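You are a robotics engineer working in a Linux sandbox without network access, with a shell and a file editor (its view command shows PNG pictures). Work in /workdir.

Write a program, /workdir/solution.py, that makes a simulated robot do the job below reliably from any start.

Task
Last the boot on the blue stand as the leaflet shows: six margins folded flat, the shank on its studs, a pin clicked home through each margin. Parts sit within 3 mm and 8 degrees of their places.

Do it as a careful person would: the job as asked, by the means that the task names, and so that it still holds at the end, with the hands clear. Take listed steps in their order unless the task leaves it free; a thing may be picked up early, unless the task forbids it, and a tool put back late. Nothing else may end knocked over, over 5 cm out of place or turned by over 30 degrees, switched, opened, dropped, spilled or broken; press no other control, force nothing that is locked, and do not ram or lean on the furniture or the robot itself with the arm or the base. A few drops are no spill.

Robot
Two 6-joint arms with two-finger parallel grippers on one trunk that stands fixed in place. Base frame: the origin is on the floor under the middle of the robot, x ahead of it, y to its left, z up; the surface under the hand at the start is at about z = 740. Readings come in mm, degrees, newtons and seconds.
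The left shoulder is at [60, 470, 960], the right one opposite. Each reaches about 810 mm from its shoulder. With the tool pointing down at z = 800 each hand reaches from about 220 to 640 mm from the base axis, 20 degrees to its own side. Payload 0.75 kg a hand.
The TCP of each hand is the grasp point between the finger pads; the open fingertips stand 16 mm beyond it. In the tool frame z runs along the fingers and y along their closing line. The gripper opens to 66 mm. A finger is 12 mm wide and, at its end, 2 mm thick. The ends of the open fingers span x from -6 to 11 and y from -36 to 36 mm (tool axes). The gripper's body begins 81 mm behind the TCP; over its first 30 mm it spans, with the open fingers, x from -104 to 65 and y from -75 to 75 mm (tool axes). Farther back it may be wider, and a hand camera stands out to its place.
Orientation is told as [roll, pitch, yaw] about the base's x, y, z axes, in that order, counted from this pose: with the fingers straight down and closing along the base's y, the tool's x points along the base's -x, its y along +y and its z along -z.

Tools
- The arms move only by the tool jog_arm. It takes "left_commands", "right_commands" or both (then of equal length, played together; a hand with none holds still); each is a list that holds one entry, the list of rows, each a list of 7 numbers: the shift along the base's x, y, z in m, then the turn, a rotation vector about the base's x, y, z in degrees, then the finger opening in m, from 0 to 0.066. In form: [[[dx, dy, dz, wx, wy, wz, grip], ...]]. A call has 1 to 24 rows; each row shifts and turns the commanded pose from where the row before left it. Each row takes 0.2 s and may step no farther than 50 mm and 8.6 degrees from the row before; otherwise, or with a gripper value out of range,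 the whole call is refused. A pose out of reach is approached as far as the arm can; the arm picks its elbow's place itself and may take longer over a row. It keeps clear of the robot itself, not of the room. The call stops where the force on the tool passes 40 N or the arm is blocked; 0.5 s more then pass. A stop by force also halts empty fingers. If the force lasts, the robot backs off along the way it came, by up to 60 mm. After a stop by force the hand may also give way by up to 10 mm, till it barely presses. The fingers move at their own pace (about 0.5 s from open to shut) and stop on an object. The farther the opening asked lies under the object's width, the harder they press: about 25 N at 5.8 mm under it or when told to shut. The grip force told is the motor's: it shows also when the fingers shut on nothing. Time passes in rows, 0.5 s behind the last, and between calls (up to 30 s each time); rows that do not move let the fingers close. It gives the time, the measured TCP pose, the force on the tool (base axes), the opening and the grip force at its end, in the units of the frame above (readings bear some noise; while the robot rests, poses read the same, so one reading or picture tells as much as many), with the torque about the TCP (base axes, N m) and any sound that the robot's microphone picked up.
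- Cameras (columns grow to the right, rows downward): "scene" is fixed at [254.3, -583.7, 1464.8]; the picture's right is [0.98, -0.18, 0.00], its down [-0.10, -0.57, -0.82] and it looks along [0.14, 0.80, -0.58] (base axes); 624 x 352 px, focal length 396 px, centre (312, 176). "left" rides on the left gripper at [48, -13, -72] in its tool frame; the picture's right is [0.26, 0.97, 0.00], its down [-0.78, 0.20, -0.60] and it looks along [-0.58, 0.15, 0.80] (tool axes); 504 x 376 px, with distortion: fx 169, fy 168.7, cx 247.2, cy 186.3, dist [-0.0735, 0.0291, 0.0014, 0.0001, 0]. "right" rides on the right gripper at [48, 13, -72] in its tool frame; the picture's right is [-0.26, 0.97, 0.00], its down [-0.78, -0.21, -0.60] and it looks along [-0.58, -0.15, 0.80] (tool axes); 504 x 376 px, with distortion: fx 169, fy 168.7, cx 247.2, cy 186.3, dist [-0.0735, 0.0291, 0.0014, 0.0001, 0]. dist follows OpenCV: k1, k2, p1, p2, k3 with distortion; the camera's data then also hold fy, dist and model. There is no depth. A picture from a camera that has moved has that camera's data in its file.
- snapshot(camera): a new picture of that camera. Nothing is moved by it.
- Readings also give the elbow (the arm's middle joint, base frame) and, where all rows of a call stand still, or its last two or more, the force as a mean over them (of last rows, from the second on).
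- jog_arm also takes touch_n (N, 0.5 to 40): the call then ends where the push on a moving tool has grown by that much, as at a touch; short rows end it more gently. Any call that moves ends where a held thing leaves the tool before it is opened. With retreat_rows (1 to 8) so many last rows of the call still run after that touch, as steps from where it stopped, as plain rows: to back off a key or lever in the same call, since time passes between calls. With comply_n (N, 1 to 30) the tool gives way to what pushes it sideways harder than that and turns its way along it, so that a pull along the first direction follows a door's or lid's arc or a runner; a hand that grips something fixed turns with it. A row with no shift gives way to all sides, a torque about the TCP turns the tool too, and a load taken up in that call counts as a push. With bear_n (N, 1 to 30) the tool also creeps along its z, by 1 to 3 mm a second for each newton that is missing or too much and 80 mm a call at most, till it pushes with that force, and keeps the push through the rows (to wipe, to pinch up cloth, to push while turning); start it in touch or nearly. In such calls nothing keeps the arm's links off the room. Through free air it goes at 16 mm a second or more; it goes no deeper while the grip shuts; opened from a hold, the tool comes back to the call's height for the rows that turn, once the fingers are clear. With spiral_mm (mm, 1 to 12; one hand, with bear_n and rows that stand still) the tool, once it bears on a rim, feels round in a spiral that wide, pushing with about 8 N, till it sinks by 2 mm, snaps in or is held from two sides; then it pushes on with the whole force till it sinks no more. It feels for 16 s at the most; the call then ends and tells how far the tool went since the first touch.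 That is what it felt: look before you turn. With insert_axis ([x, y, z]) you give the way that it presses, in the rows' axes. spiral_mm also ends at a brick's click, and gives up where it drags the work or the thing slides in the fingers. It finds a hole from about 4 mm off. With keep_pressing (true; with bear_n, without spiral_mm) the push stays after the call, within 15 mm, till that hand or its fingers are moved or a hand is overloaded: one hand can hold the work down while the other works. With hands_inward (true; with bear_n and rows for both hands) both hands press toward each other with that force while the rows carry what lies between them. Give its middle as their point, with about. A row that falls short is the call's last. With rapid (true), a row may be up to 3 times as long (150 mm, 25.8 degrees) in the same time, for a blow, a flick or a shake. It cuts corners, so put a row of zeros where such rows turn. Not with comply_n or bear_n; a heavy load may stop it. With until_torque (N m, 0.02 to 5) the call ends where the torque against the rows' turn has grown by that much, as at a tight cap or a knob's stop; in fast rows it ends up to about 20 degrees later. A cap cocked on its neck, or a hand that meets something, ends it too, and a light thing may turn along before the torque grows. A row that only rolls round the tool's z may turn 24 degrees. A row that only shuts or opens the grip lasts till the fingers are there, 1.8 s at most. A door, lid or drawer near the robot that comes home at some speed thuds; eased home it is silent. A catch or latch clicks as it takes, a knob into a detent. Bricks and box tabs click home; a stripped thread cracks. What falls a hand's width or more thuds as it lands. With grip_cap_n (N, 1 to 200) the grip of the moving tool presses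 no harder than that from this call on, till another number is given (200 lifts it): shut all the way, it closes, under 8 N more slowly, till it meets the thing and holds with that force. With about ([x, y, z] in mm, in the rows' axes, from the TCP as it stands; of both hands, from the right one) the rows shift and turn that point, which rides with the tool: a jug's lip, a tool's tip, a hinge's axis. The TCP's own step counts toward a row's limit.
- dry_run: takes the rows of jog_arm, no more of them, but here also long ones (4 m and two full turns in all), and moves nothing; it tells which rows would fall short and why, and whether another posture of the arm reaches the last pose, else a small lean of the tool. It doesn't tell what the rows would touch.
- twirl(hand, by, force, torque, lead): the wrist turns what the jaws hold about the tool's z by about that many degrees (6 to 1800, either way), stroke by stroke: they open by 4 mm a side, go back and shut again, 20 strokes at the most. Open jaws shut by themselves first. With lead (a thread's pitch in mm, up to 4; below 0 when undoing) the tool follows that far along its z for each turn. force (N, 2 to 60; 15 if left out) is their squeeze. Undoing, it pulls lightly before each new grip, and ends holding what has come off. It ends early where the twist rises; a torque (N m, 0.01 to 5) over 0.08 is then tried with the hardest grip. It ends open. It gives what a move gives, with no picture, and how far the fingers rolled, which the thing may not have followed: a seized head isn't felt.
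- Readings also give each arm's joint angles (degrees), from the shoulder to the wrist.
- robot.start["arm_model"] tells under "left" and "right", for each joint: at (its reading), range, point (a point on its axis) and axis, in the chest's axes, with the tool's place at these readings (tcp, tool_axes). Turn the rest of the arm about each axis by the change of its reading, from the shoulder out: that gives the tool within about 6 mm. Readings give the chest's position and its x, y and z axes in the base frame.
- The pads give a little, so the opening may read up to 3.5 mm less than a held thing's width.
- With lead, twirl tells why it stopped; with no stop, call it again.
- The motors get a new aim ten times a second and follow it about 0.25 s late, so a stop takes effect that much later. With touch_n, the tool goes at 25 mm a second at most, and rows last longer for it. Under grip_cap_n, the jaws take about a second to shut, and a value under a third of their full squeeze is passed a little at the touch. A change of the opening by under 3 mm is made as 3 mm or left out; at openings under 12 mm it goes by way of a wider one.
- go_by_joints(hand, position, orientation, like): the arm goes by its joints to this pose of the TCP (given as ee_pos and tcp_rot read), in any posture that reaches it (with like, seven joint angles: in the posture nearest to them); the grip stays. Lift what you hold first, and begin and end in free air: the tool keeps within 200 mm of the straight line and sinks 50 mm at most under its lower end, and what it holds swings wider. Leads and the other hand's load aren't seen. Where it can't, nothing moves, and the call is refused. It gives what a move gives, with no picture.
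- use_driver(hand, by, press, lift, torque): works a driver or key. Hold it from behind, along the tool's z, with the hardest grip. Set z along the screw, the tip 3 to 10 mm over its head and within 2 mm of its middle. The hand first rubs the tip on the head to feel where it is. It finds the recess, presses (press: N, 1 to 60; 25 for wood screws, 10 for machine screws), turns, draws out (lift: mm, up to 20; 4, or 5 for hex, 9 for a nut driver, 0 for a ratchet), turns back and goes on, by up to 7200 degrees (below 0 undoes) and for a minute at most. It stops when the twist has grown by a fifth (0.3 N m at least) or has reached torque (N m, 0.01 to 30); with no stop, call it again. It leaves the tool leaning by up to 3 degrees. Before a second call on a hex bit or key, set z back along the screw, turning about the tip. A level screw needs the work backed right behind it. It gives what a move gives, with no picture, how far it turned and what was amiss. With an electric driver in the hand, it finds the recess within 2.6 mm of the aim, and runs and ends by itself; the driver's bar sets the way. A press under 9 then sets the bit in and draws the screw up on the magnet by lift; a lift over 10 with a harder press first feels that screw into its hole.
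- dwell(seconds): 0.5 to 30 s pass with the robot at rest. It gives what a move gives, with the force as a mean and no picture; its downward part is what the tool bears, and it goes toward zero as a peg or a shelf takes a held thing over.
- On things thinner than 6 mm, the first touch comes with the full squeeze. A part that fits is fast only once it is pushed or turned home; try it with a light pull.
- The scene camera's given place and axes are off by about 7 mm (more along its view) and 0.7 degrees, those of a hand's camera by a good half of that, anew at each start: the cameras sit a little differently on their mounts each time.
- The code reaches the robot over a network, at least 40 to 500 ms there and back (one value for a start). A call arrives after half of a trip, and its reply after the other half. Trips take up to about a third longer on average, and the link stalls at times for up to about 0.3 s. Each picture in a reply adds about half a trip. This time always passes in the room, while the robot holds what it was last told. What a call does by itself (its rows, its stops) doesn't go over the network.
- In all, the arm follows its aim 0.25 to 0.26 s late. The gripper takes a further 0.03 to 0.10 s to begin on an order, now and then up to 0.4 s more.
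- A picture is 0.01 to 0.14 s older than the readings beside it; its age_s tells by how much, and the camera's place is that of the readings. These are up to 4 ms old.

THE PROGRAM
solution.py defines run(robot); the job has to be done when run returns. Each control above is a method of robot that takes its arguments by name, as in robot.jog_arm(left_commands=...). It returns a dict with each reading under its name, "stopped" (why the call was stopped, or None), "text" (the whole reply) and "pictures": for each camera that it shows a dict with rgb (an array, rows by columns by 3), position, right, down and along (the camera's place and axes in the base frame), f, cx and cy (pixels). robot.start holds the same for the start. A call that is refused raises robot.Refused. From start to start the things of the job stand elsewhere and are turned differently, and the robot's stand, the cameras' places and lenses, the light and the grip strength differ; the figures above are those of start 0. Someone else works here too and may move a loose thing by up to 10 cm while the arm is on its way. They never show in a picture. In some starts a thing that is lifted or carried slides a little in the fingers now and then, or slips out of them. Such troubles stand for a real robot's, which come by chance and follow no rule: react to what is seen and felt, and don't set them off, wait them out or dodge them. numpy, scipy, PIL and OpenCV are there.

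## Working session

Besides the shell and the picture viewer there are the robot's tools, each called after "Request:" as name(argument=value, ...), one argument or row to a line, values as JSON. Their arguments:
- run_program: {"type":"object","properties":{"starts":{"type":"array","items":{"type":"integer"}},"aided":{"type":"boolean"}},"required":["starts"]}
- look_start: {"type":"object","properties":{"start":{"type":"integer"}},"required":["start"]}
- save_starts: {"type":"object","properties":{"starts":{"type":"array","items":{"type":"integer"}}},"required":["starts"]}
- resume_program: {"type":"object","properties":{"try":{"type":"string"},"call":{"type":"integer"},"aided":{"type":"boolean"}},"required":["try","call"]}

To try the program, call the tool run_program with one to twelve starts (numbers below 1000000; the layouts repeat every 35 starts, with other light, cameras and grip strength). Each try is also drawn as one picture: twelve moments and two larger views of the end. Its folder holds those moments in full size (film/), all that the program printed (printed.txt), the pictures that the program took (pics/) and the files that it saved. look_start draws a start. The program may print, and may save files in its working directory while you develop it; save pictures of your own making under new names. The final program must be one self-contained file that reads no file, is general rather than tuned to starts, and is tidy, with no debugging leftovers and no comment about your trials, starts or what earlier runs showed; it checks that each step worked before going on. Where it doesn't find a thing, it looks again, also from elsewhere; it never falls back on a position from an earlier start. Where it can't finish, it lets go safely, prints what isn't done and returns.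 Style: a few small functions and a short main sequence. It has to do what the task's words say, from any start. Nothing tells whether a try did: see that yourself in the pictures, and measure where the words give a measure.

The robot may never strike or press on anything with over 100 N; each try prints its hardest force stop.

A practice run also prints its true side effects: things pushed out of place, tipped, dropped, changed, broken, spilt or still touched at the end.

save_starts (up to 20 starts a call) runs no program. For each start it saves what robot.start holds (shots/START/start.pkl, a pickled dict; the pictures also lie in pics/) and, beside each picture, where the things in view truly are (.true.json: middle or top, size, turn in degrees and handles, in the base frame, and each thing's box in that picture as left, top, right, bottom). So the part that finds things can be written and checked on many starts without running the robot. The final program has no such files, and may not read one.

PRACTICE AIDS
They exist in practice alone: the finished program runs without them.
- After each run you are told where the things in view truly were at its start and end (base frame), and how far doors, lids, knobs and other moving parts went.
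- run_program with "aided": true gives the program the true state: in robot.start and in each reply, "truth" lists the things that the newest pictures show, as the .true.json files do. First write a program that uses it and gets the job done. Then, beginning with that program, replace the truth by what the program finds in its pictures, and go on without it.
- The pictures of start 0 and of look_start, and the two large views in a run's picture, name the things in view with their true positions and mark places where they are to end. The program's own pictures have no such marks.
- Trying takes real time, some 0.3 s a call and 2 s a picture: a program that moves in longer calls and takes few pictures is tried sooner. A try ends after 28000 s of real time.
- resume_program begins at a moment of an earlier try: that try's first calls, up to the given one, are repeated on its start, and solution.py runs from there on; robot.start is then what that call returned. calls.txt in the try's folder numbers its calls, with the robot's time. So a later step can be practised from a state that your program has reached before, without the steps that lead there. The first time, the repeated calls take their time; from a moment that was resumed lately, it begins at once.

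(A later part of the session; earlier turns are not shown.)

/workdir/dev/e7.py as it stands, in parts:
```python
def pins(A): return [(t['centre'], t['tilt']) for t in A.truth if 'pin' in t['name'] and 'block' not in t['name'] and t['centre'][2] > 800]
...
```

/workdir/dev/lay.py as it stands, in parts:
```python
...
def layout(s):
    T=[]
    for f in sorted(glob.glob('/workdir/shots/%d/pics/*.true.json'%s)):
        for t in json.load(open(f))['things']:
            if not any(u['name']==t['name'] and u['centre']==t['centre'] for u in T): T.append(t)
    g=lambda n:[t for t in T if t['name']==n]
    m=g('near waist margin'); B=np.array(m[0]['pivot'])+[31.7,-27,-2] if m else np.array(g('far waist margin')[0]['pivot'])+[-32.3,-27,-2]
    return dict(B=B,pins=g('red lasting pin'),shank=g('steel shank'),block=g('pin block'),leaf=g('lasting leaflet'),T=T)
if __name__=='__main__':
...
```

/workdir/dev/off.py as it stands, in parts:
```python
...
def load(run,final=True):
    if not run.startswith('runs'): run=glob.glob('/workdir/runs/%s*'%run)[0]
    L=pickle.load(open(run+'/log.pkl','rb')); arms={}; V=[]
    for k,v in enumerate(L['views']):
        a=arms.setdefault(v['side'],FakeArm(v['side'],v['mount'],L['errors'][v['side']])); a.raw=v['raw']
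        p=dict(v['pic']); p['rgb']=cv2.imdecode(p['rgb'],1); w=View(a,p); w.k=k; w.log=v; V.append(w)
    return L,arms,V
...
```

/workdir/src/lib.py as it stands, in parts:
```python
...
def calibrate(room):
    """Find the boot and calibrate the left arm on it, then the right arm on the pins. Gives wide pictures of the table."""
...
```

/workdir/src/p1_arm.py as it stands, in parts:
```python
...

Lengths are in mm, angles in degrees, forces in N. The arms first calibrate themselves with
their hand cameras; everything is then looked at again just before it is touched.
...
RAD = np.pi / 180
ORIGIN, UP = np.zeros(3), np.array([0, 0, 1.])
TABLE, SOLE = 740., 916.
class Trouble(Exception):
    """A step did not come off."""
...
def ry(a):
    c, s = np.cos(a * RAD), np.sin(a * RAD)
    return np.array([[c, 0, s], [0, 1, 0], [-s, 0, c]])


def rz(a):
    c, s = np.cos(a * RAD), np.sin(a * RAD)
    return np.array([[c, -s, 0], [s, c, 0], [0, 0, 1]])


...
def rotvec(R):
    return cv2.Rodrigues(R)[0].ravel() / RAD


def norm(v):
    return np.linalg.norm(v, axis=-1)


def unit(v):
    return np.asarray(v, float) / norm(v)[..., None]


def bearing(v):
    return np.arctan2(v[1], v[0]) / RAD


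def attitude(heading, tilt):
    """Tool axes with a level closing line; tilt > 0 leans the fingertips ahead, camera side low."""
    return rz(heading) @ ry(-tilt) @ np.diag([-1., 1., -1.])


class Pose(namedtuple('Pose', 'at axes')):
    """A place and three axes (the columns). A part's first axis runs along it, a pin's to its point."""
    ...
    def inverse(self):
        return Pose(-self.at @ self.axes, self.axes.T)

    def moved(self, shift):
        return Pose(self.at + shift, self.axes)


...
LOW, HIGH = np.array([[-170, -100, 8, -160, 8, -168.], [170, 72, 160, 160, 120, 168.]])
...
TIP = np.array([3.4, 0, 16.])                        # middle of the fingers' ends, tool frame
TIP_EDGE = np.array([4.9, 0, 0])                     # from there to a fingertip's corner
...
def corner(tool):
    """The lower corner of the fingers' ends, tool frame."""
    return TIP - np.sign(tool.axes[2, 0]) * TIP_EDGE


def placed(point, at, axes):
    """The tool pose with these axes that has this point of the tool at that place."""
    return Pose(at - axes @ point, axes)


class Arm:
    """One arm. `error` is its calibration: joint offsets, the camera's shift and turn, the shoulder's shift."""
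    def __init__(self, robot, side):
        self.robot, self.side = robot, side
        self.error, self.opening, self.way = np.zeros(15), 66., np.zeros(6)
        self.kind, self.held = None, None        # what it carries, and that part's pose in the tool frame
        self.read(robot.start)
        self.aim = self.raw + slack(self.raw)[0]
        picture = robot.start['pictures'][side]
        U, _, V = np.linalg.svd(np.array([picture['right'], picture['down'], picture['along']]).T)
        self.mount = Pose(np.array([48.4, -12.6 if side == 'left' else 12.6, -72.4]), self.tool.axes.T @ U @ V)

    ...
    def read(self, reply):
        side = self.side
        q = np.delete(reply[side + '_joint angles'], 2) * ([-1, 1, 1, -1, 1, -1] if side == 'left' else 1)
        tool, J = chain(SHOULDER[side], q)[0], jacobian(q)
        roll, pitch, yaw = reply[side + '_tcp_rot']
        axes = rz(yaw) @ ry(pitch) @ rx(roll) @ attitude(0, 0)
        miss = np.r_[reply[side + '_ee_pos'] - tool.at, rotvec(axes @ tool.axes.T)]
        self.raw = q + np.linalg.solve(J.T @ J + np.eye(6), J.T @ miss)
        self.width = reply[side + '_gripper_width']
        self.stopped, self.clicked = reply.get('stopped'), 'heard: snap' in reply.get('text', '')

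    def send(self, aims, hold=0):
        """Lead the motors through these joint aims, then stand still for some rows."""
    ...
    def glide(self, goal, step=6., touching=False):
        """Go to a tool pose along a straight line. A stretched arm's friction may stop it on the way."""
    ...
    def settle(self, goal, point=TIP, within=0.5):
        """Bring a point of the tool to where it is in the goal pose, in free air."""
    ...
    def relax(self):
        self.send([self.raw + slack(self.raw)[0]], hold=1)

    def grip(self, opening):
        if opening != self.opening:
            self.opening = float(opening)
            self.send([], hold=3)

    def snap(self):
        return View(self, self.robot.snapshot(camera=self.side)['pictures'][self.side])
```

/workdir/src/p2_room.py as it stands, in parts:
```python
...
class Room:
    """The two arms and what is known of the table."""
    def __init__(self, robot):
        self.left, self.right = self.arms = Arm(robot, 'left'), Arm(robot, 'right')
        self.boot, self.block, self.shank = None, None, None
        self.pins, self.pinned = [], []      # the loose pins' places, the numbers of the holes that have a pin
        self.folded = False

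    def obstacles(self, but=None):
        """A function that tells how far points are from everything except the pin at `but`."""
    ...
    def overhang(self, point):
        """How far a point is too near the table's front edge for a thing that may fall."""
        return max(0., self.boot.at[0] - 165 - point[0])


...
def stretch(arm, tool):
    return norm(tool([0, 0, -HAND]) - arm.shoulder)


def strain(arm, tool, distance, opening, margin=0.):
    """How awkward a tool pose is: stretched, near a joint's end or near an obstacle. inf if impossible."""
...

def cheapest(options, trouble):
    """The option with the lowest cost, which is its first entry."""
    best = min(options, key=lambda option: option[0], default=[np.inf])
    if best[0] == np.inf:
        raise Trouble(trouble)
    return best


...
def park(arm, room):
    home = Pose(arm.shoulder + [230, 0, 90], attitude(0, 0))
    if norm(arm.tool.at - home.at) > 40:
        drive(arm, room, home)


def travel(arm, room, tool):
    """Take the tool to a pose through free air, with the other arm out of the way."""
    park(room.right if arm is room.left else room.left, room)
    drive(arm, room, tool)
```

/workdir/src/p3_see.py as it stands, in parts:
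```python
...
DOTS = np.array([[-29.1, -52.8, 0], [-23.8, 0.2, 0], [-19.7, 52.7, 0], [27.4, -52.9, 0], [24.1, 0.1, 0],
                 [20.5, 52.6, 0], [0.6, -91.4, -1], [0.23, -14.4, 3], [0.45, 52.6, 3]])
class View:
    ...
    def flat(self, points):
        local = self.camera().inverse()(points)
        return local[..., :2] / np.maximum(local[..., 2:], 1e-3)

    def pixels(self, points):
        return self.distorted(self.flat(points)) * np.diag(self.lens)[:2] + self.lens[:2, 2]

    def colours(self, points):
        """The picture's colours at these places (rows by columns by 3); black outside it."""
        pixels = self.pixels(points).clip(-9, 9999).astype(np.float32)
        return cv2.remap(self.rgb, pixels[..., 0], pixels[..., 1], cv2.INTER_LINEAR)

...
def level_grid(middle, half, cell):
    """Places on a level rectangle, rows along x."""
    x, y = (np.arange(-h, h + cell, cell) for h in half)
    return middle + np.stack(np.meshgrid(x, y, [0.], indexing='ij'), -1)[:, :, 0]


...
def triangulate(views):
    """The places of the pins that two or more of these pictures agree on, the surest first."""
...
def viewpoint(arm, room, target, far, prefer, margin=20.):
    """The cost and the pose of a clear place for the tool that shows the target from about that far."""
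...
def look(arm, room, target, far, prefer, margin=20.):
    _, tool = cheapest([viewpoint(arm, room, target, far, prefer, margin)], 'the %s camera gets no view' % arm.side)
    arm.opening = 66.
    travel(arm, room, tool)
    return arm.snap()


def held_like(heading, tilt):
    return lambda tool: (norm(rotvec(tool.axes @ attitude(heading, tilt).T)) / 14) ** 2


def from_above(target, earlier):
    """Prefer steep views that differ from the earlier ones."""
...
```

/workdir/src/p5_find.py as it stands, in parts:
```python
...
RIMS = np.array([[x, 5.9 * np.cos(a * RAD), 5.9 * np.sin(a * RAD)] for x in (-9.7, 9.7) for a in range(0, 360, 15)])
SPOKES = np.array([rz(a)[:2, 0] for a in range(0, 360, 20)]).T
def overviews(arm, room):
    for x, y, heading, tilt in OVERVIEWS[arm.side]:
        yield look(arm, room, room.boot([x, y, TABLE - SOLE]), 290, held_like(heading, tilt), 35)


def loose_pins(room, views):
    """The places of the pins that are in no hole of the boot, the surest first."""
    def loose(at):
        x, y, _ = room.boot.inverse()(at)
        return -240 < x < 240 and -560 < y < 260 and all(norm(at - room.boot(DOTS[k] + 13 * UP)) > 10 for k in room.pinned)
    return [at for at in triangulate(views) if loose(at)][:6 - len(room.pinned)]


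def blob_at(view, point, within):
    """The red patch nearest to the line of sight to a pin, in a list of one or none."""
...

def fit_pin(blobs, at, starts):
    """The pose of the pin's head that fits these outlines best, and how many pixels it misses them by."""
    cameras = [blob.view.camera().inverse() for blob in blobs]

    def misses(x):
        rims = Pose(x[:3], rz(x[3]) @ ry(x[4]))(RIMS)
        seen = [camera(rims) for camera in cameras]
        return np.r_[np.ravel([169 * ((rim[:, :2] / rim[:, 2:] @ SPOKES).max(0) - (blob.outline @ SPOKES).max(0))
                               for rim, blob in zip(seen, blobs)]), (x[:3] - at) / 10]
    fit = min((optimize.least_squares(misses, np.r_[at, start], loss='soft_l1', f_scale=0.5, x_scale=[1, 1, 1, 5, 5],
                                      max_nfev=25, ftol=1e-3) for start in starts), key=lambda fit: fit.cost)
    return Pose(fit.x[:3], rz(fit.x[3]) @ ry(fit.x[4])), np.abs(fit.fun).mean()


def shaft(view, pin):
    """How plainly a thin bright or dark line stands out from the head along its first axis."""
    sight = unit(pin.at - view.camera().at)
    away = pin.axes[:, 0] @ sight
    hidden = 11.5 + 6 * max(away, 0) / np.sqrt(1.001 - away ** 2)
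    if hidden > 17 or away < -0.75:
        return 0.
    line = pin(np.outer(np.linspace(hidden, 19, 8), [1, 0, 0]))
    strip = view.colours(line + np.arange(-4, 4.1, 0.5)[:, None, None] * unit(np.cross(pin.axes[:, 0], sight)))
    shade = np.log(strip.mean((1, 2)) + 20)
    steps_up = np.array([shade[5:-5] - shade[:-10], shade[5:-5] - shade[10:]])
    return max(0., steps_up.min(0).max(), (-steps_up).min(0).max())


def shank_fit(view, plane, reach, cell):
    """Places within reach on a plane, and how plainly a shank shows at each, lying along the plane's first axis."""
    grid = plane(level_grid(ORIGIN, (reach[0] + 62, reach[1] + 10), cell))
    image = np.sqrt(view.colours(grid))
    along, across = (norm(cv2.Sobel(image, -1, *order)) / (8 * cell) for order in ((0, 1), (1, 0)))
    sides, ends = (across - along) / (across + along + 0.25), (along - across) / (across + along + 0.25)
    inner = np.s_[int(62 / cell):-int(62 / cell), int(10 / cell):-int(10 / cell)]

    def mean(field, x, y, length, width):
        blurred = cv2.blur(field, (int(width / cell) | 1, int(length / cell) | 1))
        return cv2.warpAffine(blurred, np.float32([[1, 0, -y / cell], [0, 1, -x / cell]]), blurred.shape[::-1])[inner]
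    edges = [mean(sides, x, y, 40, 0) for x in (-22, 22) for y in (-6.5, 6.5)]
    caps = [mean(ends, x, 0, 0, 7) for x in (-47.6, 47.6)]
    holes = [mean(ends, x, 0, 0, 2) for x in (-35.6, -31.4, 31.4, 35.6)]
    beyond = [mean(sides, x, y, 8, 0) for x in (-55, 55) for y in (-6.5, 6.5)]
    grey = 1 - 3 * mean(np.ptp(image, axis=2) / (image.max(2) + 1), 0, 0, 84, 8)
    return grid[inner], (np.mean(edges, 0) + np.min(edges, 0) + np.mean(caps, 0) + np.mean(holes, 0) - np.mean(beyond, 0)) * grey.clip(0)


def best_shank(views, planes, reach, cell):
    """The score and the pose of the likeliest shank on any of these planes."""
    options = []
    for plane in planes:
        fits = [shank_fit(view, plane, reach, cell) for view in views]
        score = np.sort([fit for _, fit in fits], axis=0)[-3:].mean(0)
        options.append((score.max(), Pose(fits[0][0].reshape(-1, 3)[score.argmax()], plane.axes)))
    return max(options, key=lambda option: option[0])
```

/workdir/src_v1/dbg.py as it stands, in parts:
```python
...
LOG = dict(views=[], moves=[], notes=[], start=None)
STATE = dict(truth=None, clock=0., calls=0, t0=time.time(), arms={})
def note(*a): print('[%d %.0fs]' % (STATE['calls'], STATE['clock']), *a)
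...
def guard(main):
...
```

View /workdir/v/a.png

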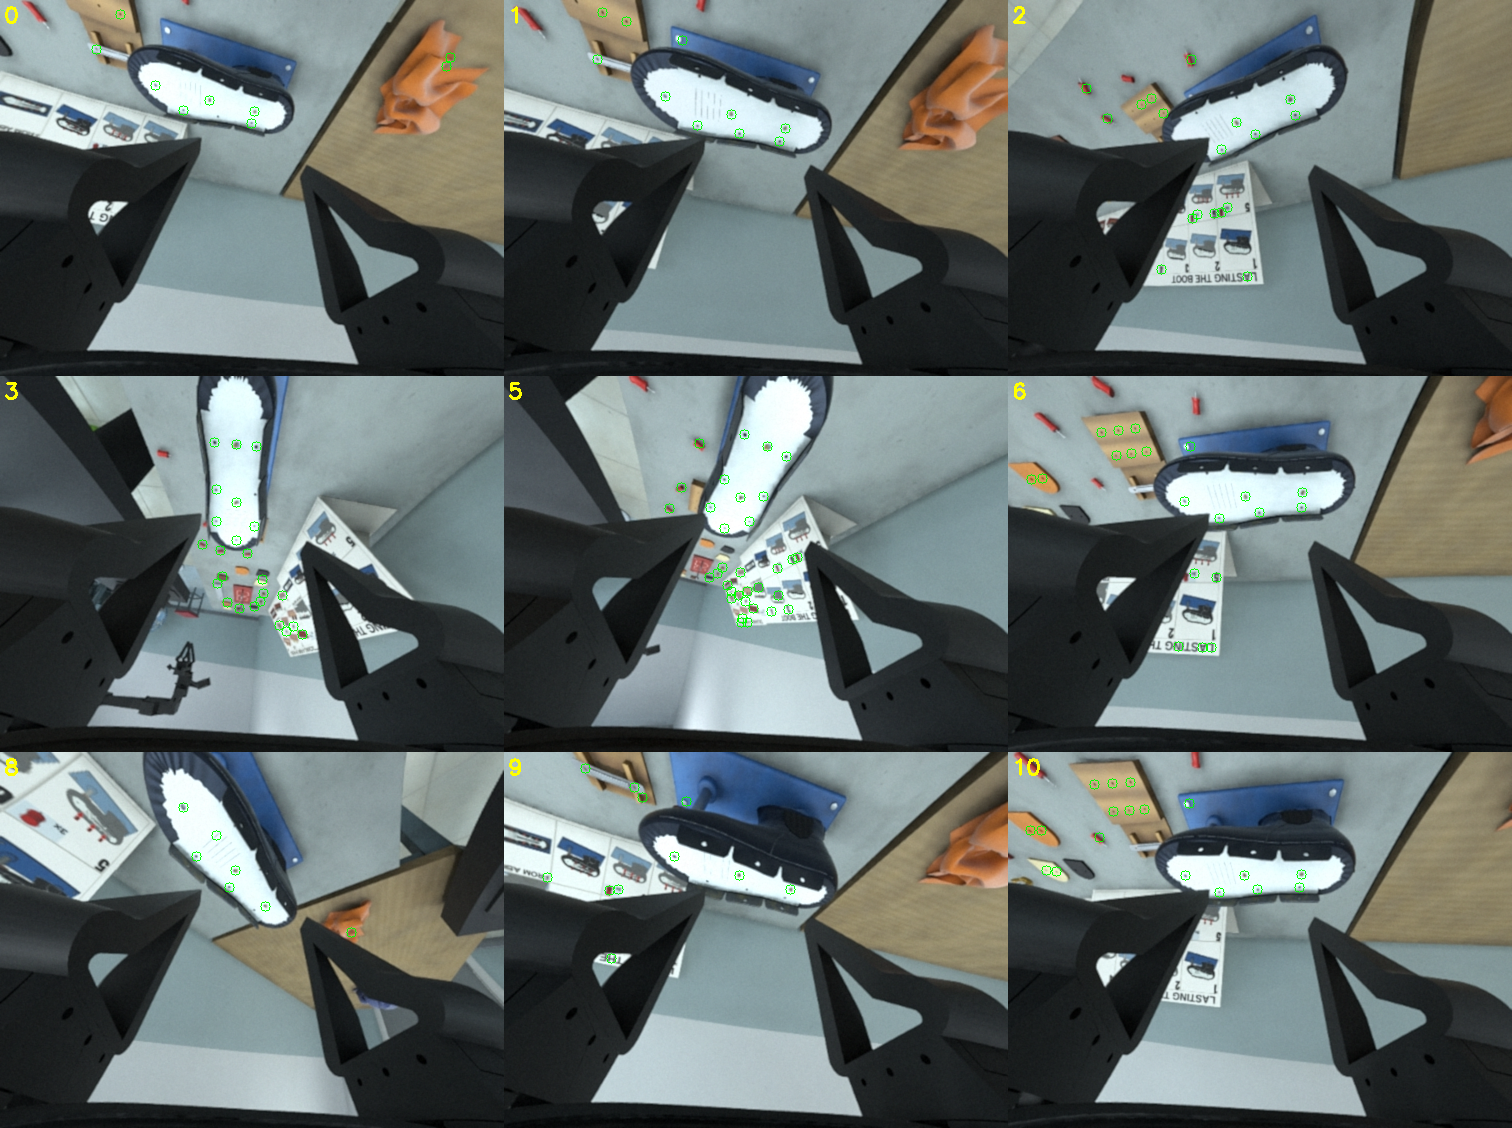

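```bash
cd /workdir && python - <<'EOF'
p=open('/workdir/src/p5_find.py').read()
a=p.index('def fit_pin'); b=p.index("def shaft")
p=p[:a]+'''def outline_miss(blob, pin):
    """How a patch differs from the outline of this pin's head: by a shift at a depth of 1, and in shape, in pixels."""
    miss = (blob.outline @ SPOKES).max(0) - (blob.view.flat(pin(RIMS)) @ SPOKES).max(0)
    shift = SPOKES @ miss * 2 / len(miss)
    return shift, (miss - shift @ SPOKES) * blob.view.lens[0, 0]


def fit_pin(blobs, at):
    """The pose of the pin's head that fits these patches best, and how many pixels it misses their shape by."""
    def pose(x):
        return Pose(x[:3], rz(x[3]) @ ry(x[4]))

    def misses(x):
        shifts, shapes = zip(*(outline_miss(blob, pose(x)) for blob in blobs))
        return np.r_[np.ravel(shapes), np.ravel(shifts) * 120, (x[:3] - at) / 20, np.sin(2 * x[4] * RAD) * 2]
    fit = min((optimize.least_squares(misses, np.r_[at, start], loss='soft_l1', f_scale=0.5, x_scale=[1, 1, 1, 5, 5], ftol=1e-4,
                                      max_nfev=30) for start in ((0, 0), (45, 0), (90, 0), (135, 0), (0, 85))), key=lambda fit: fit.cost)
    return pose(fit.x), np.abs(fit.fun[:len(blobs) * SPOKES.shape[1]]).mean()


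'''+p[b:]
p=p.replace("def shank_fit(",'''def spot_pin(view, pin):
    """The pin's pose as this one picture corrects it, across the line of sight."""
    for blob in blob_at(view, pin.at, 7):
        shift, shape = outline_miss(blob, pin)
        camera = view.camera()
        sight = camera.axes @ np.r_[view.flat(pin.at) + shift, 1]
        ways = np.array([pin.axes[:, 0], unit(np.cross(pin.axes[:, 0], sight)), sight]).T
        if np.abs(shape).mean() < 2:
            return pin.moved(ways[:, :2] @ np.linalg.solve(ways, camera.at - pin.at)[:2])
    raise Trouble('the pin is not where it was')


def nearer_arm(room, at):
    """The arm that gets the easier close look at a place; the left one if there is little in it."""
    return min(room.arms, key=lambda arm: viewpoint(arm, room, at, 115, from_above(at, []), 15)[0] + 2 * (arm is room.right))


def locate_pin(room, at):
    """Look at a pin from near till its pose is plain, and which end is its point."""
    arm, views, blobs = nearer_arm(room, at), [], []
    for _ in range(5):
        views.append(look(arm, room, at, 115, from_above(at, views), 15))
        blobs += blob_at(views[-1], at, 12)
        if len(views) - len(blobs) > 1:
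            break
        if len(blobs) > 1:
            pin, miss = fit_pin(blobs, at)
            ways = [pin, pin * Pose(ORIGIN, rz(180))]
            ahead, behind = (sum(shaft(blob.view, way) for blob in blobs) + 0.2 * (way.axes[2, 0] < -0.8) for way in ways)
            if miss < 1 and abs(ahead - behind) > 0.12 / (len(blobs) - 1) + 0.3 * min(ahead, behind):
                return ways[int(behind > ahead)]
    raise Trouble('a pin is not plain to see')


def shank_fit(''')
p+='''def spot_shank(view, shank):
    score, seen = best_shank([view], [shank], (9, 4), 0.5)
    if score < 0.4:
        raise Trouble('the shank is not where it was')
    return seen


def locate_shank(room, shank):
    """Look at the shank from near, for its exact pose."""
    arm, views = nearer_arm(room, shank.at), []
    for _ in range(2):
        views.append(look(arm, room, shank.at, 125, from_above(shank.at, views), 15))
    for rises, spins, reach, cell in ((range(-3, 4, 3), range(-9, 10, 3), 12, 1.), (range(-2, 3), np.arange(-2, 2.1), 3, 0.5)):
        planes = [Pose(shank.at + rise * UP, rz(spin) @ shank.axes) for rise, spin in product(rises, spins)]
        score, shank = best_shank(views, planes, (reach, reach), cell)
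    if score < 0.7:
        raise Trouble('the shank is not plain to see')
    return shank


def boot_views(room):
    for heading, tilt in ((-80, 5), (-10, 10), (-45, 35)):
        yield look(room.left, room, room.boot([0, 5, 0]), 140, held_like(heading, tilt), 15)


def survey(room, views):
    """Note where the loose pins lie, and the shank unless it is seated: on its rails, the table or the sole."""
    room.pins = loose_pins(room, views)
    if not room.seated:
        places = [([0, -200, TABLE - SOLE + 21], 200), ([0, -200, TABLE - SOLE + 1], 200), ([0, 0, 5], 70)]
        found = [best_shank(views, [Pose(room.boot(at), rz(yaw)) for yaw in range(-177, 0, 6)], (reach, reach), 2.)
                 for at, reach in places]
        room.shank = max(found, key=lambda option: option[0])[1]
        if room.shank is found[0][1]:
            room.block = room.shank


def look_round(room):
    survey(room, [*boot_views(room), *overviews(room.left, room), *overviews(room.right, room)])


'''
open('/workdir/src/p5_find.py','w').write(p)
p=open('/workdir/src/p2_room.py').read()
p=p.replace("        self.folded = False\n","        self.folded, self.seated = False, False\n        self.mishaps = []                    # tool poses at which a grip went wrong\n")
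open('/workdir/src/p2_room.py','w').write(p)
EOF
cat > src/p6_handle.py <<'EOF'
# ---------------------------------------------------------------- handling the parts

# rest: how high its middle lies over what bears it; bite: how far the fingertips reach below that; ends: its
# outermost points; grips: the hand's headings against it and its tilts; ready: the grips to set it with.
Kind = namedtuple('Kind', 'name rest bite ends grips ready locate spot berths')
SEAT = np.array([0.35, 19.1, 1.])        # the shank's middle on its studs, told like the boot's boxes
HOME = 13.                               # the height of a pin head's middle over the insole once it has clicked


def lean(held):
    """The angle from the tool's x to a held part's axis, towards the tool's z."""
    return bearing(held.axes[::2, 0])


def level_tilt(held):
    """The hand's tilt at which a held part is level."""
    return (80 - lean(held)) % 180 - 80


def pin_berths(room, held):
    """The tool poses that have the held pin home in the next hole."""
    home = room.boot(DOTS[next_hole(room)] + HOME * UP)
    if not 28 < lean(held) < 66:
        return []
    return [placed(held.at, home, attitude(heading, 90 - lean(held))) for heading in range(-90, 91, 15)]


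def shank_berths(room, held):
    """The tool poses that have the held shank on its studs."""
    yaw = bearing(room.boot.axes @ (DOTS[8] - DOTS[7]))
    return [placed(held.at, room.boot(SEAT), attitude(yaw + half, level_tilt(held))) for half in (0, 180)]


def next_hole(room):
    return next(k for k in (3, 4, 5, 0, 1, 2) if k not in room.pinned)


PIN = Kind('pin', 6., 5., np.array([[-10, 0, 0], [22, 0, 0]]),
           list(product((0, 12, -12, 25, -25, 180, 192, 168, 205, 155), range(-35, 56, 10))), [(180, -35)],
           lambda room, pin: locate_pin(room, pin.at), spot_pin, pin_berths)
SHANK = Kind('shank', 1., 2.5, np.array([[-48, 0, 0], [48, 0, 0]]),
             list(product((0, 180), range(-10, 31, 5))), [(0, 15), (180, 15)], locate_shank, spot_shank, shank_berths)


def grip_pose(kind, part, skew, tilt):
    depth = (kind.bite - TIP_EDGE[0] * abs(np.sin(tilt * RAD))) / np.cos(tilt * RAD)
    return placed(TIP - depth * UP, part.at, attitude(bearing(part.axes[:, 0]) + skew, tilt))


def in_hand(tool, part):
    """A part's pose in the tool frame once the pads have centred and squared it."""
    local = tool.inverse() * part
    return Pose(local.at * [1, 0, 1], ry(-bearing(local.axes[::2, 0])))


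def easiest_berth(room, kind, held):
    distance = room.obstacles()
    return min(((strain(room.left, tool, distance, 22), tool) for tool in kind.berths(room, held)),
               key=lambda option: option[0], default=(np.inf, None))


def grip_options(room, kind, part):
    """Cost, arm, tool pose, and whether the part can be set from that grip without being laid down again."""
    distance, upright = room.obstacles(but=part.at), abs(part.axes[2, 0]) > 0.8
    grips = product(range(0, 360, 15), (-35, 35, 45, 55)) if upright else kind.grips
    for (skew, tilt), arm in product(grips, room.arms):
        tool = grip_pose(kind, part, skew, tilt)
        cost = strain(arm, tool.moved(UP), distance, 26)
        if cost < np.inf:
            cost += strain(arm, tool.moved(35 * UP), distance, 26) / 2 + ((tilt - 12) / (45 if kind is PIN else 12)) ** 2
            cost += 12 * (part.axes[:, 0] @ tool.axes[:, 1]) ** 2
            cost += sum(6 for bad in room.mishaps if norm(bad.at - tool.at) < 20 and norm(rotvec(bad.axes @ tool.axes.T)) < 18)
            held = in_hand(tool, part)
            yield cost + 8 + (max(0, -35 - level_tilt(held), level_tilt(held) - 55) / 4) ** 2, arm, tool, False
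            if arm is room.left:
                yield cost + easiest_berth(room, kind, held)[0] / 2, arm, tool, True


def check_hold(arm):
    """Make sure that the part is still in the fingers, and see how far along it has slid."""
    kind = arm.kind
    if not 8 < arm.width < 15:
        arm.held = None if arm.width <= 8 else arm.held
        raise Trouble('the %s is not in the fingers as it should be' % kind.name)
    seen = arm.tool.inverse() * kind.spot(arm.snap(), arm.tool * arm.held)
    arm.held = arm.held.moved(arm.held.axes[:, 0] * (arm.held.axes[:, 0] @ (seen.at - arm.held.at)))


def take(arm, room, kind, part, tool):
    """Pick a part up, after a last look at it. On the table the fingertips feel for its height."""
    room.mishaps.append(tool)
    arm.opening = 26.
    travel(arm, room, tool.moved(35 * UP))
    seen = kind.spot(arm.snap(), part)
    tool, tip = tool.moved(seen.at - part.at), corner(tool)
    arm.glide(tool.moved(10 * UP))
    arm.settle(tool.moved(10 * UP))
    arm.glide(tool.moved(UP), step=3, touching=True)
    if seen.at[2] < TABLE + kind.rest + 3 and abs(seen.axes[2, 0]) < 0.2:
        seen = Pose(np.r_[seen.at[:2], arm.touch(tip) + kind.rest], rz(bearing(seen.axes[:, 0])))
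        arm.relax()
    else:
        arm.settle(tool, within=0.6)
    if arm.tool(tip)[2] > tool(tip)[2] + 3.5:
        raise Trouble('the fingers meet something beside the %s' % kind.name)
    arm.grip(0)
    arm.kind, arm.held = kind, in_hand(arm.tool, seen)
    room.pins = [pin for pin in room.pins if norm(pin - part.at) > 14]
    arm.glide(arm.tool.moved(35 * UP), step=8)
    check_hold(arm)
    room.mishaps.pop()


def let_go(arm, opening=26):
    arm.relax()
    arm.grip(opening)
    arm.held = None
    arm.glide(arm.tool.moved(35 * UP), step=8)


def laying_options(arm, room):
    """Cost and tool pose for laying the held part on a free spot where the left hand gets a good grip."""
    distance, kind, held = room.obstacles(), arm.kind, arm.held
    around = np.array([end + 28 * rz(a)[:, 0] for end in kind.ends for a in range(0, 360, 45)])
    for x, y, heading in product(range(-150, 51, 33), range(-410, 81, 35), range(-180, 180, 20)):
        spot = room.boot([x, y, TABLE - SOLE + kind.rest])
        tool = placed(held.at, spot, attitude(heading, np.clip(level_tilt(held), -38, 58)))
        part = Pose(spot, rz(bearing(tool.axes @ held.axes[:, 0])))
        if max(stretch(arm, tool), stretch(room.left, tool) - 130) < 590 and distance(part(around)).min() > kind.rest - 0.1:
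            onward = min(strain(room.left, grip_pose(kind, part, *grip).moved(UP), distance, 26) for grip in kind.ready)
            yield onward + strain(arm, tool.moved(2 * UP), distance, 26) + max(room.overhang(end) for end in part(around)) / 10, tool


def lay_down(arm, room):
    """Lay the held part on the table. Gives its pose there."""
    _, tool = cheapest(laying_options(arm, room), 'there is no free spot on the table')
    travel(arm, room, tool.moved(35 * UP))
    arm.glide(tool.moved(3 * UP))
    arm.touch(TIP, 4.)
    at = arm.tool * arm.held
    part = Pose(np.r_[at.at[:2], TABLE + arm.kind.rest], rz(bearing(at.axes[:, 0])))
    let_go(arm)
    if arm.kind is PIN:
        room.pins.append(part.at)
    return part


def fetch(room, kind, part):
    """Get a part into the left hand so that it can be set, by way of the table if need be."""
    for _ in range(3):
        part = kind.locate(room, part)
        _, arm, tool, ready = cheapest(grip_options(room, kind, part), 'no hand gets a grip on the %s' % kind.name)
        take(arm, room, kind, part, tool)
        if ready:
            return
        part = lay_down(arm, room)
    raise Trouble('the left hand gets no good grip on the %s' % kind.name)


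EOF
cat > src/p7_job.py <<'EOF'
# ---------------------------------------------------------------- the steps of the job

HINGES = np.array([[-40.3, -53, 2], [-35.5, 0, 2], [-31, 53, 2], [39.3, -53, 2], [35.8, 0, 2], [31.6, 53, 2]])
# Where to feel for a hole: mm ahead of the hand and beside it.
PROBES = [(0, 0), (2.5, 0), (-2.5, 0), (0, 2.5), (0, -2.5), (5, 0), (-5, 0), (3, 2.5), (-3, -2.5), (3, -2.5), (-3, 2.5), (7.5, 0), (-7.5, 0)]


def shut_fingers_over(room, places):
    """Bring the left hand's shut fingers over the first of these places. Gives tool axes that suit them all."""
    arm, distance = room.left, room.obstacles(but=places[-1])
    _, axes = cheapest(((sum(strain(arm, placed(TIP, at + 28 * UP, attitude(heading, tilt)), distance, 0) for at in places)
                         + ((tilt - 12) / 12) ** 2 + (heading / 60) ** 2, attitude(heading, tilt))
                        for heading, tilt in product(range(-90, 46, 15), range(5, 36, 10))), 'the left hand does not reach the sole')
    over = placed(TIP, places[0] + 28 * UP, axes)
    if arm.opening == 0 and norm(arm.tool.at - over.at) < 130 and norm(rotvec(arm.tool.axes @ axes.T)) < 20:
        arm.glide(over, step=15)
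    else:
        travel(arm, room, over)
        arm.grip(0)
    arm.settle(over, within=1.5)
    return axes


def fold(room, k):
    """Sweep a margin over with the shut fingers and press it down. True if it then lies low."""
    arm, inward = room.left, np.array([-np.sign(HINGES[k, 0]), 0, 0])
    sweep = [room.boot(HINGES[k] + ahead * inward + height * UP) for ahead, height in ((-15, 10), (8, 10), (15, 6))]
    axes = shut_fingers_over(room, sweep)
    for at in sweep:
        arm.glide(placed(TIP, at, axes), step=4, touching=at is not sweep[0])
    tip = corner(arm.tool)
    arm.touch(tip)
    arm.press(-14 * UP, tip)
    height = arm.tool(tip)[2] - SOLE
    arm.relax()
    arm.glide(placed(TIP, sweep[-1] + 32 * UP, axes), step=12)
    return height < 5


def covered(room, view, k):
    """Whether a margin covers the white insole to both sides of its hole."""
    grey = view.colours(room.boot(np.array([[DOTS[k] + [0, y, 2] for y in (-12, -8, 8, 12)],
                                            [[x, y, 0] for x in (-8, 8) for y in (-88, -80)]]))).mean(2)
    return np.median(grey[0]) < 0.6 * np.median(grey[1])


def fold_side(room, margins):
    for _ in range(3):
        low = [fold(room, k) for k in margins]
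        view = look(room.left, room, room.boot([0, -10, 0]), 150, held_like(-80, 10), 15)
        margins = [k for k, flat in zip(margins, low) if not (flat and covered(room, view, k))]
        if not margins:
            return
    raise Trouble('a margin will not lie flat')


def seek(room, clear, sinks):
    """Carry the held part to its berth and feel round it, from this height over it, till sinks(arm, height of the berth)."""
    arm = room.left
    _, berth = cheapest([easiest_berth(room, arm.kind, arm.held)], 'the %s is held askew' % arm.kind.name)
    home = berth(arm.held.at)
    travel(arm, room, berth.moved((clear + 20) * UP))
    ahead, beside = np.cross(berth.axes[:, 1], UP), berth.axes[:, 1]
    for count, (x, y) in enumerate(PROBES):
        if count % 4 == 0:
            check_hold(arm)
        point = arm.held(arm.kind.ends[1] * (arm.kind is PIN))
        goal = placed(arm.held.at, home + x * ahead + y * beside, berth.axes)
        arm.glide(goal.moved((clear + 3) * UP), step=4)
        arm.settle(goal.moved((clear + 2) * UP), point, 0.4)
        arm.glide(goal.moved((clear - 3) * UP), step=2, touching=True)
        if sinks(arm, point, goal(point)[2]):
            return
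        arm.relax()
        arm.glide(arm.tool.moved(7 * UP), step=4)
        if arm.width < 8:
            check_hold(arm)
    raise Trouble('the %s does not go in' % arm.kind.name)


def shank_sinks(arm, point, seat):
    return arm.touch(point, 5.) - seat < 3.3


def pin_sinks(arm, point, home):
    """Push harder and harder for as long as the pin is deeper than its point could be beside the hole."""
    for force in (6, 9, 12, 15, 18, 21, 24, 27):
        arm.press(-force * UP, point)
        if arm.clicked:
            arm.press(-min(force + 2, 24) * UP, point)
            return True
        if arm.tool(point)[2] - home > max(11.5 - 0.3 * force, 6.5):
            return False
    return True


def press_on(room, at, force):
    """Press with the shut fingers on something whose top is at this place. Gives the height where it stops."""
    arm = room.left
    axes = shut_fingers_over(room, [at])
    arm.glide(placed(TIP, at + 7 * UP, axes))
    arm.settle(placed(TIP, at + 7 * UP, axes))
    arm.touch(TIP)
    for push in np.linspace(6, force, 5)[1:]:
        arm.press(-push * UP, TIP)
    height = arm.tool(TIP)[2]
    arm.relax()
    arm.glide(arm.tool.moved(30 * UP), step=12)
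    return height


def studs_show(room, view):
    """Whether the brass of both studs shows."""
    patches = [view.colours(level_grid(room.boot(stud + 2 * UP), (1.5, 1.5), 0.5)) for stud in DOTS[7:]]
    return all(((patch[..., :2].mean(2) - patch[..., 2]) / (patch.mean(2) + 30)).max() > 0.2 for patch in patches)


def set_shank(room):
    fetch(room, SHANK, room.shank)
    seek(room, 7, shank_sinks)
    let_go(room.left, 19)
    press_on(room, room.boot(SEAT + 4 * UP), 10)
    views = list(boot_views(room))
    seat = Pose(room.boot(SEAT), room.boot.axes @ rz(-90))
    score, seen = best_shank(views, [seat.moved(rise * UP) for rise in range(8)], (8, 8), 0.5)
    if score < 0.5 or norm(seen.at - seat.at) > 4 or not any(studs_show(room, view) for view in views):
        raise Trouble('the shank is not on its studs')
    room.seated = True


def set_pin(room):
    if not room.pins:
        raise Trouble('no more pins are to be seen')
    room.pins = room.pins[1:] + room.pins[:1]
    fetch(room, PIN, Pose(room.pins[-1], np.eye(3)))
    clicks = room.left.clicks
    seek(room, 11.5, pin_sinks)
    hole = next_hole(room)
    let_go(room.left)
    if room.left.clicks == clicks:
        press_on(room, room.boot(DOTS[hole] + (HOME + 14) * UP), 27)
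    if room.left.clicks == clicks:
        raise Trouble('a pin has not clicked')
    room.pinned.append(hole)


def free_hands(room):
    """Lay down whatever is held and take the hands away."""
    for arm in room.arms:
        arm.relax()
        arm.glide(arm.tool.moved(25 * UP))
        if arm.held and arm.width > 5:
            lay_down(arm, room)
        arm.held = None


def persist(room, step):
    """Do a step; when it goes wrong, free the hands, look round and begin it again."""
    for _ in range(5):
        try:
            return step(room)
        except Trouble:
            free_hands(room)
            look_round(room)
    step(room)


EOF
python - <<'EOF'
p=open('/workdir/src/p1_arm.py').read()
p=p.replace("""        self.stopped, self.clicked = reply.get('stopped'), 'heard: snap' in reply.get('text', '')
""","""        self.stopped, self.clicked = reply.get('stopped'), 'heard: snap' in reply.get('text', '')
        self.clicks += self.clicked
""").replace("        self.read(robot.start)\n","        self.clicks = 0\n        self.read(robot.start)\n")
open('/workdir/src/p1_arm.py','w').write(p)
EOF
cat > src/t2.py <<'EOF'
def traced(name, show):
    f = globals()[name]
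    @functools.wraps(f)
    def g(*a, **k):
        try: r = f(*a, **k)
        except Trouble as e:
            note('  TROUBLE in', name, e); raise
        t = show(r, *a, **k)
        if t is not None: note(name, t)
        return r
    globals()[name] = g; return g
def ps(p): return '%s y%.0f e%.0f' % (p.at.round(1), bearing(p.axes[:, 0]), np.arcsin(np.clip(p.axes[2, 0], -1, 1)) / RAD)
def truth(word, at):
    T = [t for t in STATE['truth'] or [] if word in t['name']]
    if not T: return ''
    t = min(T, key=lambda t: norm(t['centre'] - at)); return 'TRUE %s y%s t%s' % (t['centre'], t['yaw'], t['tilt'])
def att(t): return 'h%.0f t%.0f' % (bearing(np.cross(t.axes[:, 1], UP)), np.arcsin(np.clip(-t.axes[2, 0], -1, 1)) / RAD)
def vk(): return 'v%d' % (len(LOG['views']) - 1)
traced('calibrate', lambda r, room: '%s %s boot %s' % (room.left.error, room.right.error, ps(room.boot)))
traced('survey', lambda r, room, views: '%s shank %s pins %s' % (vk(), ps(room.shank), np.array(room.pins).round().tolist()))
traced('fold', lambda r, room, k: None if r else '%d NOT LOW' % k)
traced('covered', lambda r, room, v, k: None if r else '%d NOT COVERED' % k)
traced('fold_side', lambda r, room, m: '%s %s' % (vk(), [t['now'] for t in STATE['truth'] or [] if 'now' in t]))
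traced('fit_pin', lambda r, blobs, at: None if r[1] < 0.7 else 'miss %.2f %s' % (r[1], ps(r[0])))
_bs = best_shank
def best_shank(views, planes, reach, cell):
    r = _bs(views, planes, reach, cell); note('  best_shank', len(views), len(planes), '%.2f' % r[0], ps(r[1])); return r
_sh = shaft
def shaft(v, p): r = _sh(v, p); STATE.setdefault('sh', []).append(round(float(r), 2)); return r
def pop(k): return STATE.pop(k, None)
traced('locate_pin', lambda r, room, at: '%s %s shaft %s %s' % (vk(), ps(r), pop('sh'), truth('lasting pin', r.at)))
traced('locate_shank', lambda r, room, s: '%s %s %s' % (vk(), ps(r), truth('shank', r.at)))
traced('spot_pin', lambda r, v, p: '%s by %s shape %.2f' % (vk(), ((r.at - p.at) @ p.axes).round(1), np.abs(outline_miss(blob_at(v, p.at, 7)[0], p)[1]).mean()))
traced('spot_shank', lambda r, v, p: '%s by %s' % (vk(), ((r.at - p.at) @ p.axes).round(1)))
PIN = PIN._replace(spot=spot_pin); SHANK = SHANK._replace(spot=spot_shank, locate=locate_shank)
traced('take', lambda r, arm, room, kind, part, tool: '%s %s w%.1f held %s a%.0f %s' % (arm.side, att(tool), arm.width, arm.held.at.round(1), lean(arm.held), truth(kind.name.replace('pin', 'lasting pin'), arm.tool.at)))
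traced('lay_down', lambda r, arm, room: '%s %s %s' % (arm.side, att(arm.tool), ps(r)))
traced('cheapest', lambda r, o, t: None if r[0] < 12 else 'cost %.1f (%s)' % (r[0], t))
traced('press_on', lambda r, room, at, f: '%.1f' % (r - at[2]))
traced('studs_show', lambda r, room, v: 'v%d %s' % (v.k, r))
traced('shank_sinks', lambda r, arm, p, z: '%s %.1f at %s' % (r, arm.tool(p)[2] - z, (arm.tool(p) - ROOM[0].boot(SEAT))[:2].round(1)))
_press, _touch = Arm.press, Arm.touch
def press(s, force, point, ahead=0.5): _press(s, force, point, ahead); STATE.setdefault('pr', []).append((round(float(-force[2])), s.tool(point)[2]))
def touch(s, point, force=6.):
    pop('pr'); r = _touch(s, point, force); note('  touch', s.side, [round(float(z), 1) for _, z in pop('pr')]); return r
Arm.press, Arm.touch = press, touch
_ps = pin_sinks
def pin_sinks(arm, p, z):
    pop('pr'); h = ROOM[0].boot(DOTS[next_hole(ROOM[0])]); a = arm.tool(p) - h; r = _ps(arm, p, z)
    note('pin_sinks', r, att(arm.tool), 'from', a[:2].round(1), 'to', (arm.tool(p) - h)[:2].round(1), ' '.join('%d:%.1f' % (f, y - z) for f, y in pop('pr'))); return r
for n in ('set_pin', 'set_shank', 'fetch', 'seek', 'check_hold', 'route', 'drive'): traced(n, lambda *a, **k: None)
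ROOM = []
def main(robot):
    room = Room(robot); ROOM.append(room); LOG['room'] = st = {}
    views = calibrate(room); LOG['boot'] = tuple(room.boot); LOG['pins'] = list(room.pins)
    survey(room, views)
    fold_side(room, [0, 1, 2]); fold_side(room, [3, 4, 5]); room.folded = True
    persist(room, set_shank)
    for _ in range(6): persist(room, set_pin)
    views = list(boot_views(room))
    note('final', np.array([room.boot.inverse()(p) for p in triangulate(views) if p[2] > 900]).round(1).tolist())
    for arm in room.arms: park(arm, room)
    note('DONE')
run = guard(main)
EOF
./mk.sh src/t2.py && cd dev && cat > dry.py <<'EOF'
# dry run of the planning with a perfect fake robot
from off import *
from lay import layout
import time,json
class Rb: pass
def ghost(n):
    r=Rb(); r.start=pickle.load(open('/workdir/shots/%d/start.pkl'%n,'rb')); room=Room(r); l=layout(n)
    room.boot=Pose(l['B'].astype(float),np.eye(3)); room.folded=True
    if l['shank']: s=l['shank'][0]; room.shank=room.block=Pose(np.array(s['centre'])-[0,0,1],rz(s['yaw']))
    P=[Pose(np.array(t['centre'],float),rz(t['yaw'])@ry(90-t['tilt']))*Pose(np.array([-6.,0,0]),np.eye(3)) for t in l['pins']]
    room.pins=[p.at for p in P]
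    return room,P
def att(t): return 'h%.0f t%.0f' % (bearing(np.cross(t.axes[:, 1], UP)), np.arcsin(np.clip(-t.axes[2, 0], -1, 1)) / RAD)
if __name__=='__main__':
  for n in map(int,sys.argv[1:]):
    room,P=ghost(n); out=[]; t=time.time()
    for kind,p in [(SHANK,room.shank)]*(room.shank is not None)+[(PIN,p) for p in P]:
        try:
            c,arm,tool,ready=cheapest(grip_options(room,kind,p),'none'); s='%s%s %s %.0f'%(arm.side[0],'!' if ready else '',att(tool),c)
            if not ready and len(out)<2:
                arm.kind,arm.held=kind,in_hand(tool,p); c,t2=cheapest(laying_options(arm,room),'nolay'); s+=' lay %s %s %.0f'%((t2*arm.held).at[:2].round(),att(t2),c); arm.held=None
        except Trouble as e: s='%s %s'%(e,p.at.round())
        out.append(s)
    print(n,' | '.join(out),'%.0fs'%(time.time()-t))
EOF
python dry.py 0 2 5 17 19 28 34
```

```text
0 l h-90 t25 14 lay [346. 109.] h80 t25 2 | r h82 t15 8 lay [ 346. -101.] h-40 t15 0 | l! h77 t-35 19 | r h104 t15 8 | l! h95 t-35 4 | r h3 t15 8 | l! h-42 t-35 2 1s
2 r h93 t15 8 lay [346.   9.] h60 t15 2 | l h11 t45 17 lay [346. 254.] h-100 t58 2 | l h5 t15 8 | r h-38 t15 8 | r h-6 t15 8 | r h78 t45 9 1s
5 r h90 t25 10 lay [346.   9.] h80 t25 3 | r h83 t45 12 lay [313. 114.] h100 t58 5 | l! h156 t-35 3 | l! h-124 t-35 4 | r h78 t45 9 | r h64 t15 8 | r h95 t15 8 0s
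17 r h90 t30 25 lay [396.  59.] h60 t30 2 | l! h92 t-35 1 | none [589.  61. 746.] | r h102 t15 8 | r h16 t35 11 | l! h-7 t45 1 | r h-1 t15 8 0s
19 none [547.  -5. 761.] | l! h-175 t-35 6 | r h-17 t15 8 | none [645.  67. 746.] | l! h175 t-35 1 | l h3 t25 26 | l! h68 t-35 1 0s
28 r h90 t30 13 lay [346.  94.] h80 t30 2 | l h-41 t35 11 lay [346. 304.] h-100 t35 0 | r h12 t45 10 | l! h83 t-35 1 | l h-2 t15 25 | l! h-175 t-35 1 1s
34 r h-90 t10 8 lay [296.  34.] h60 t10 4 | l! h176 t-35 1 | r h91 t45 11 | r h171 t15 8 | r h-155 t5 8 | r h-105 t-15 9 | r h35 t15 8 0s
```

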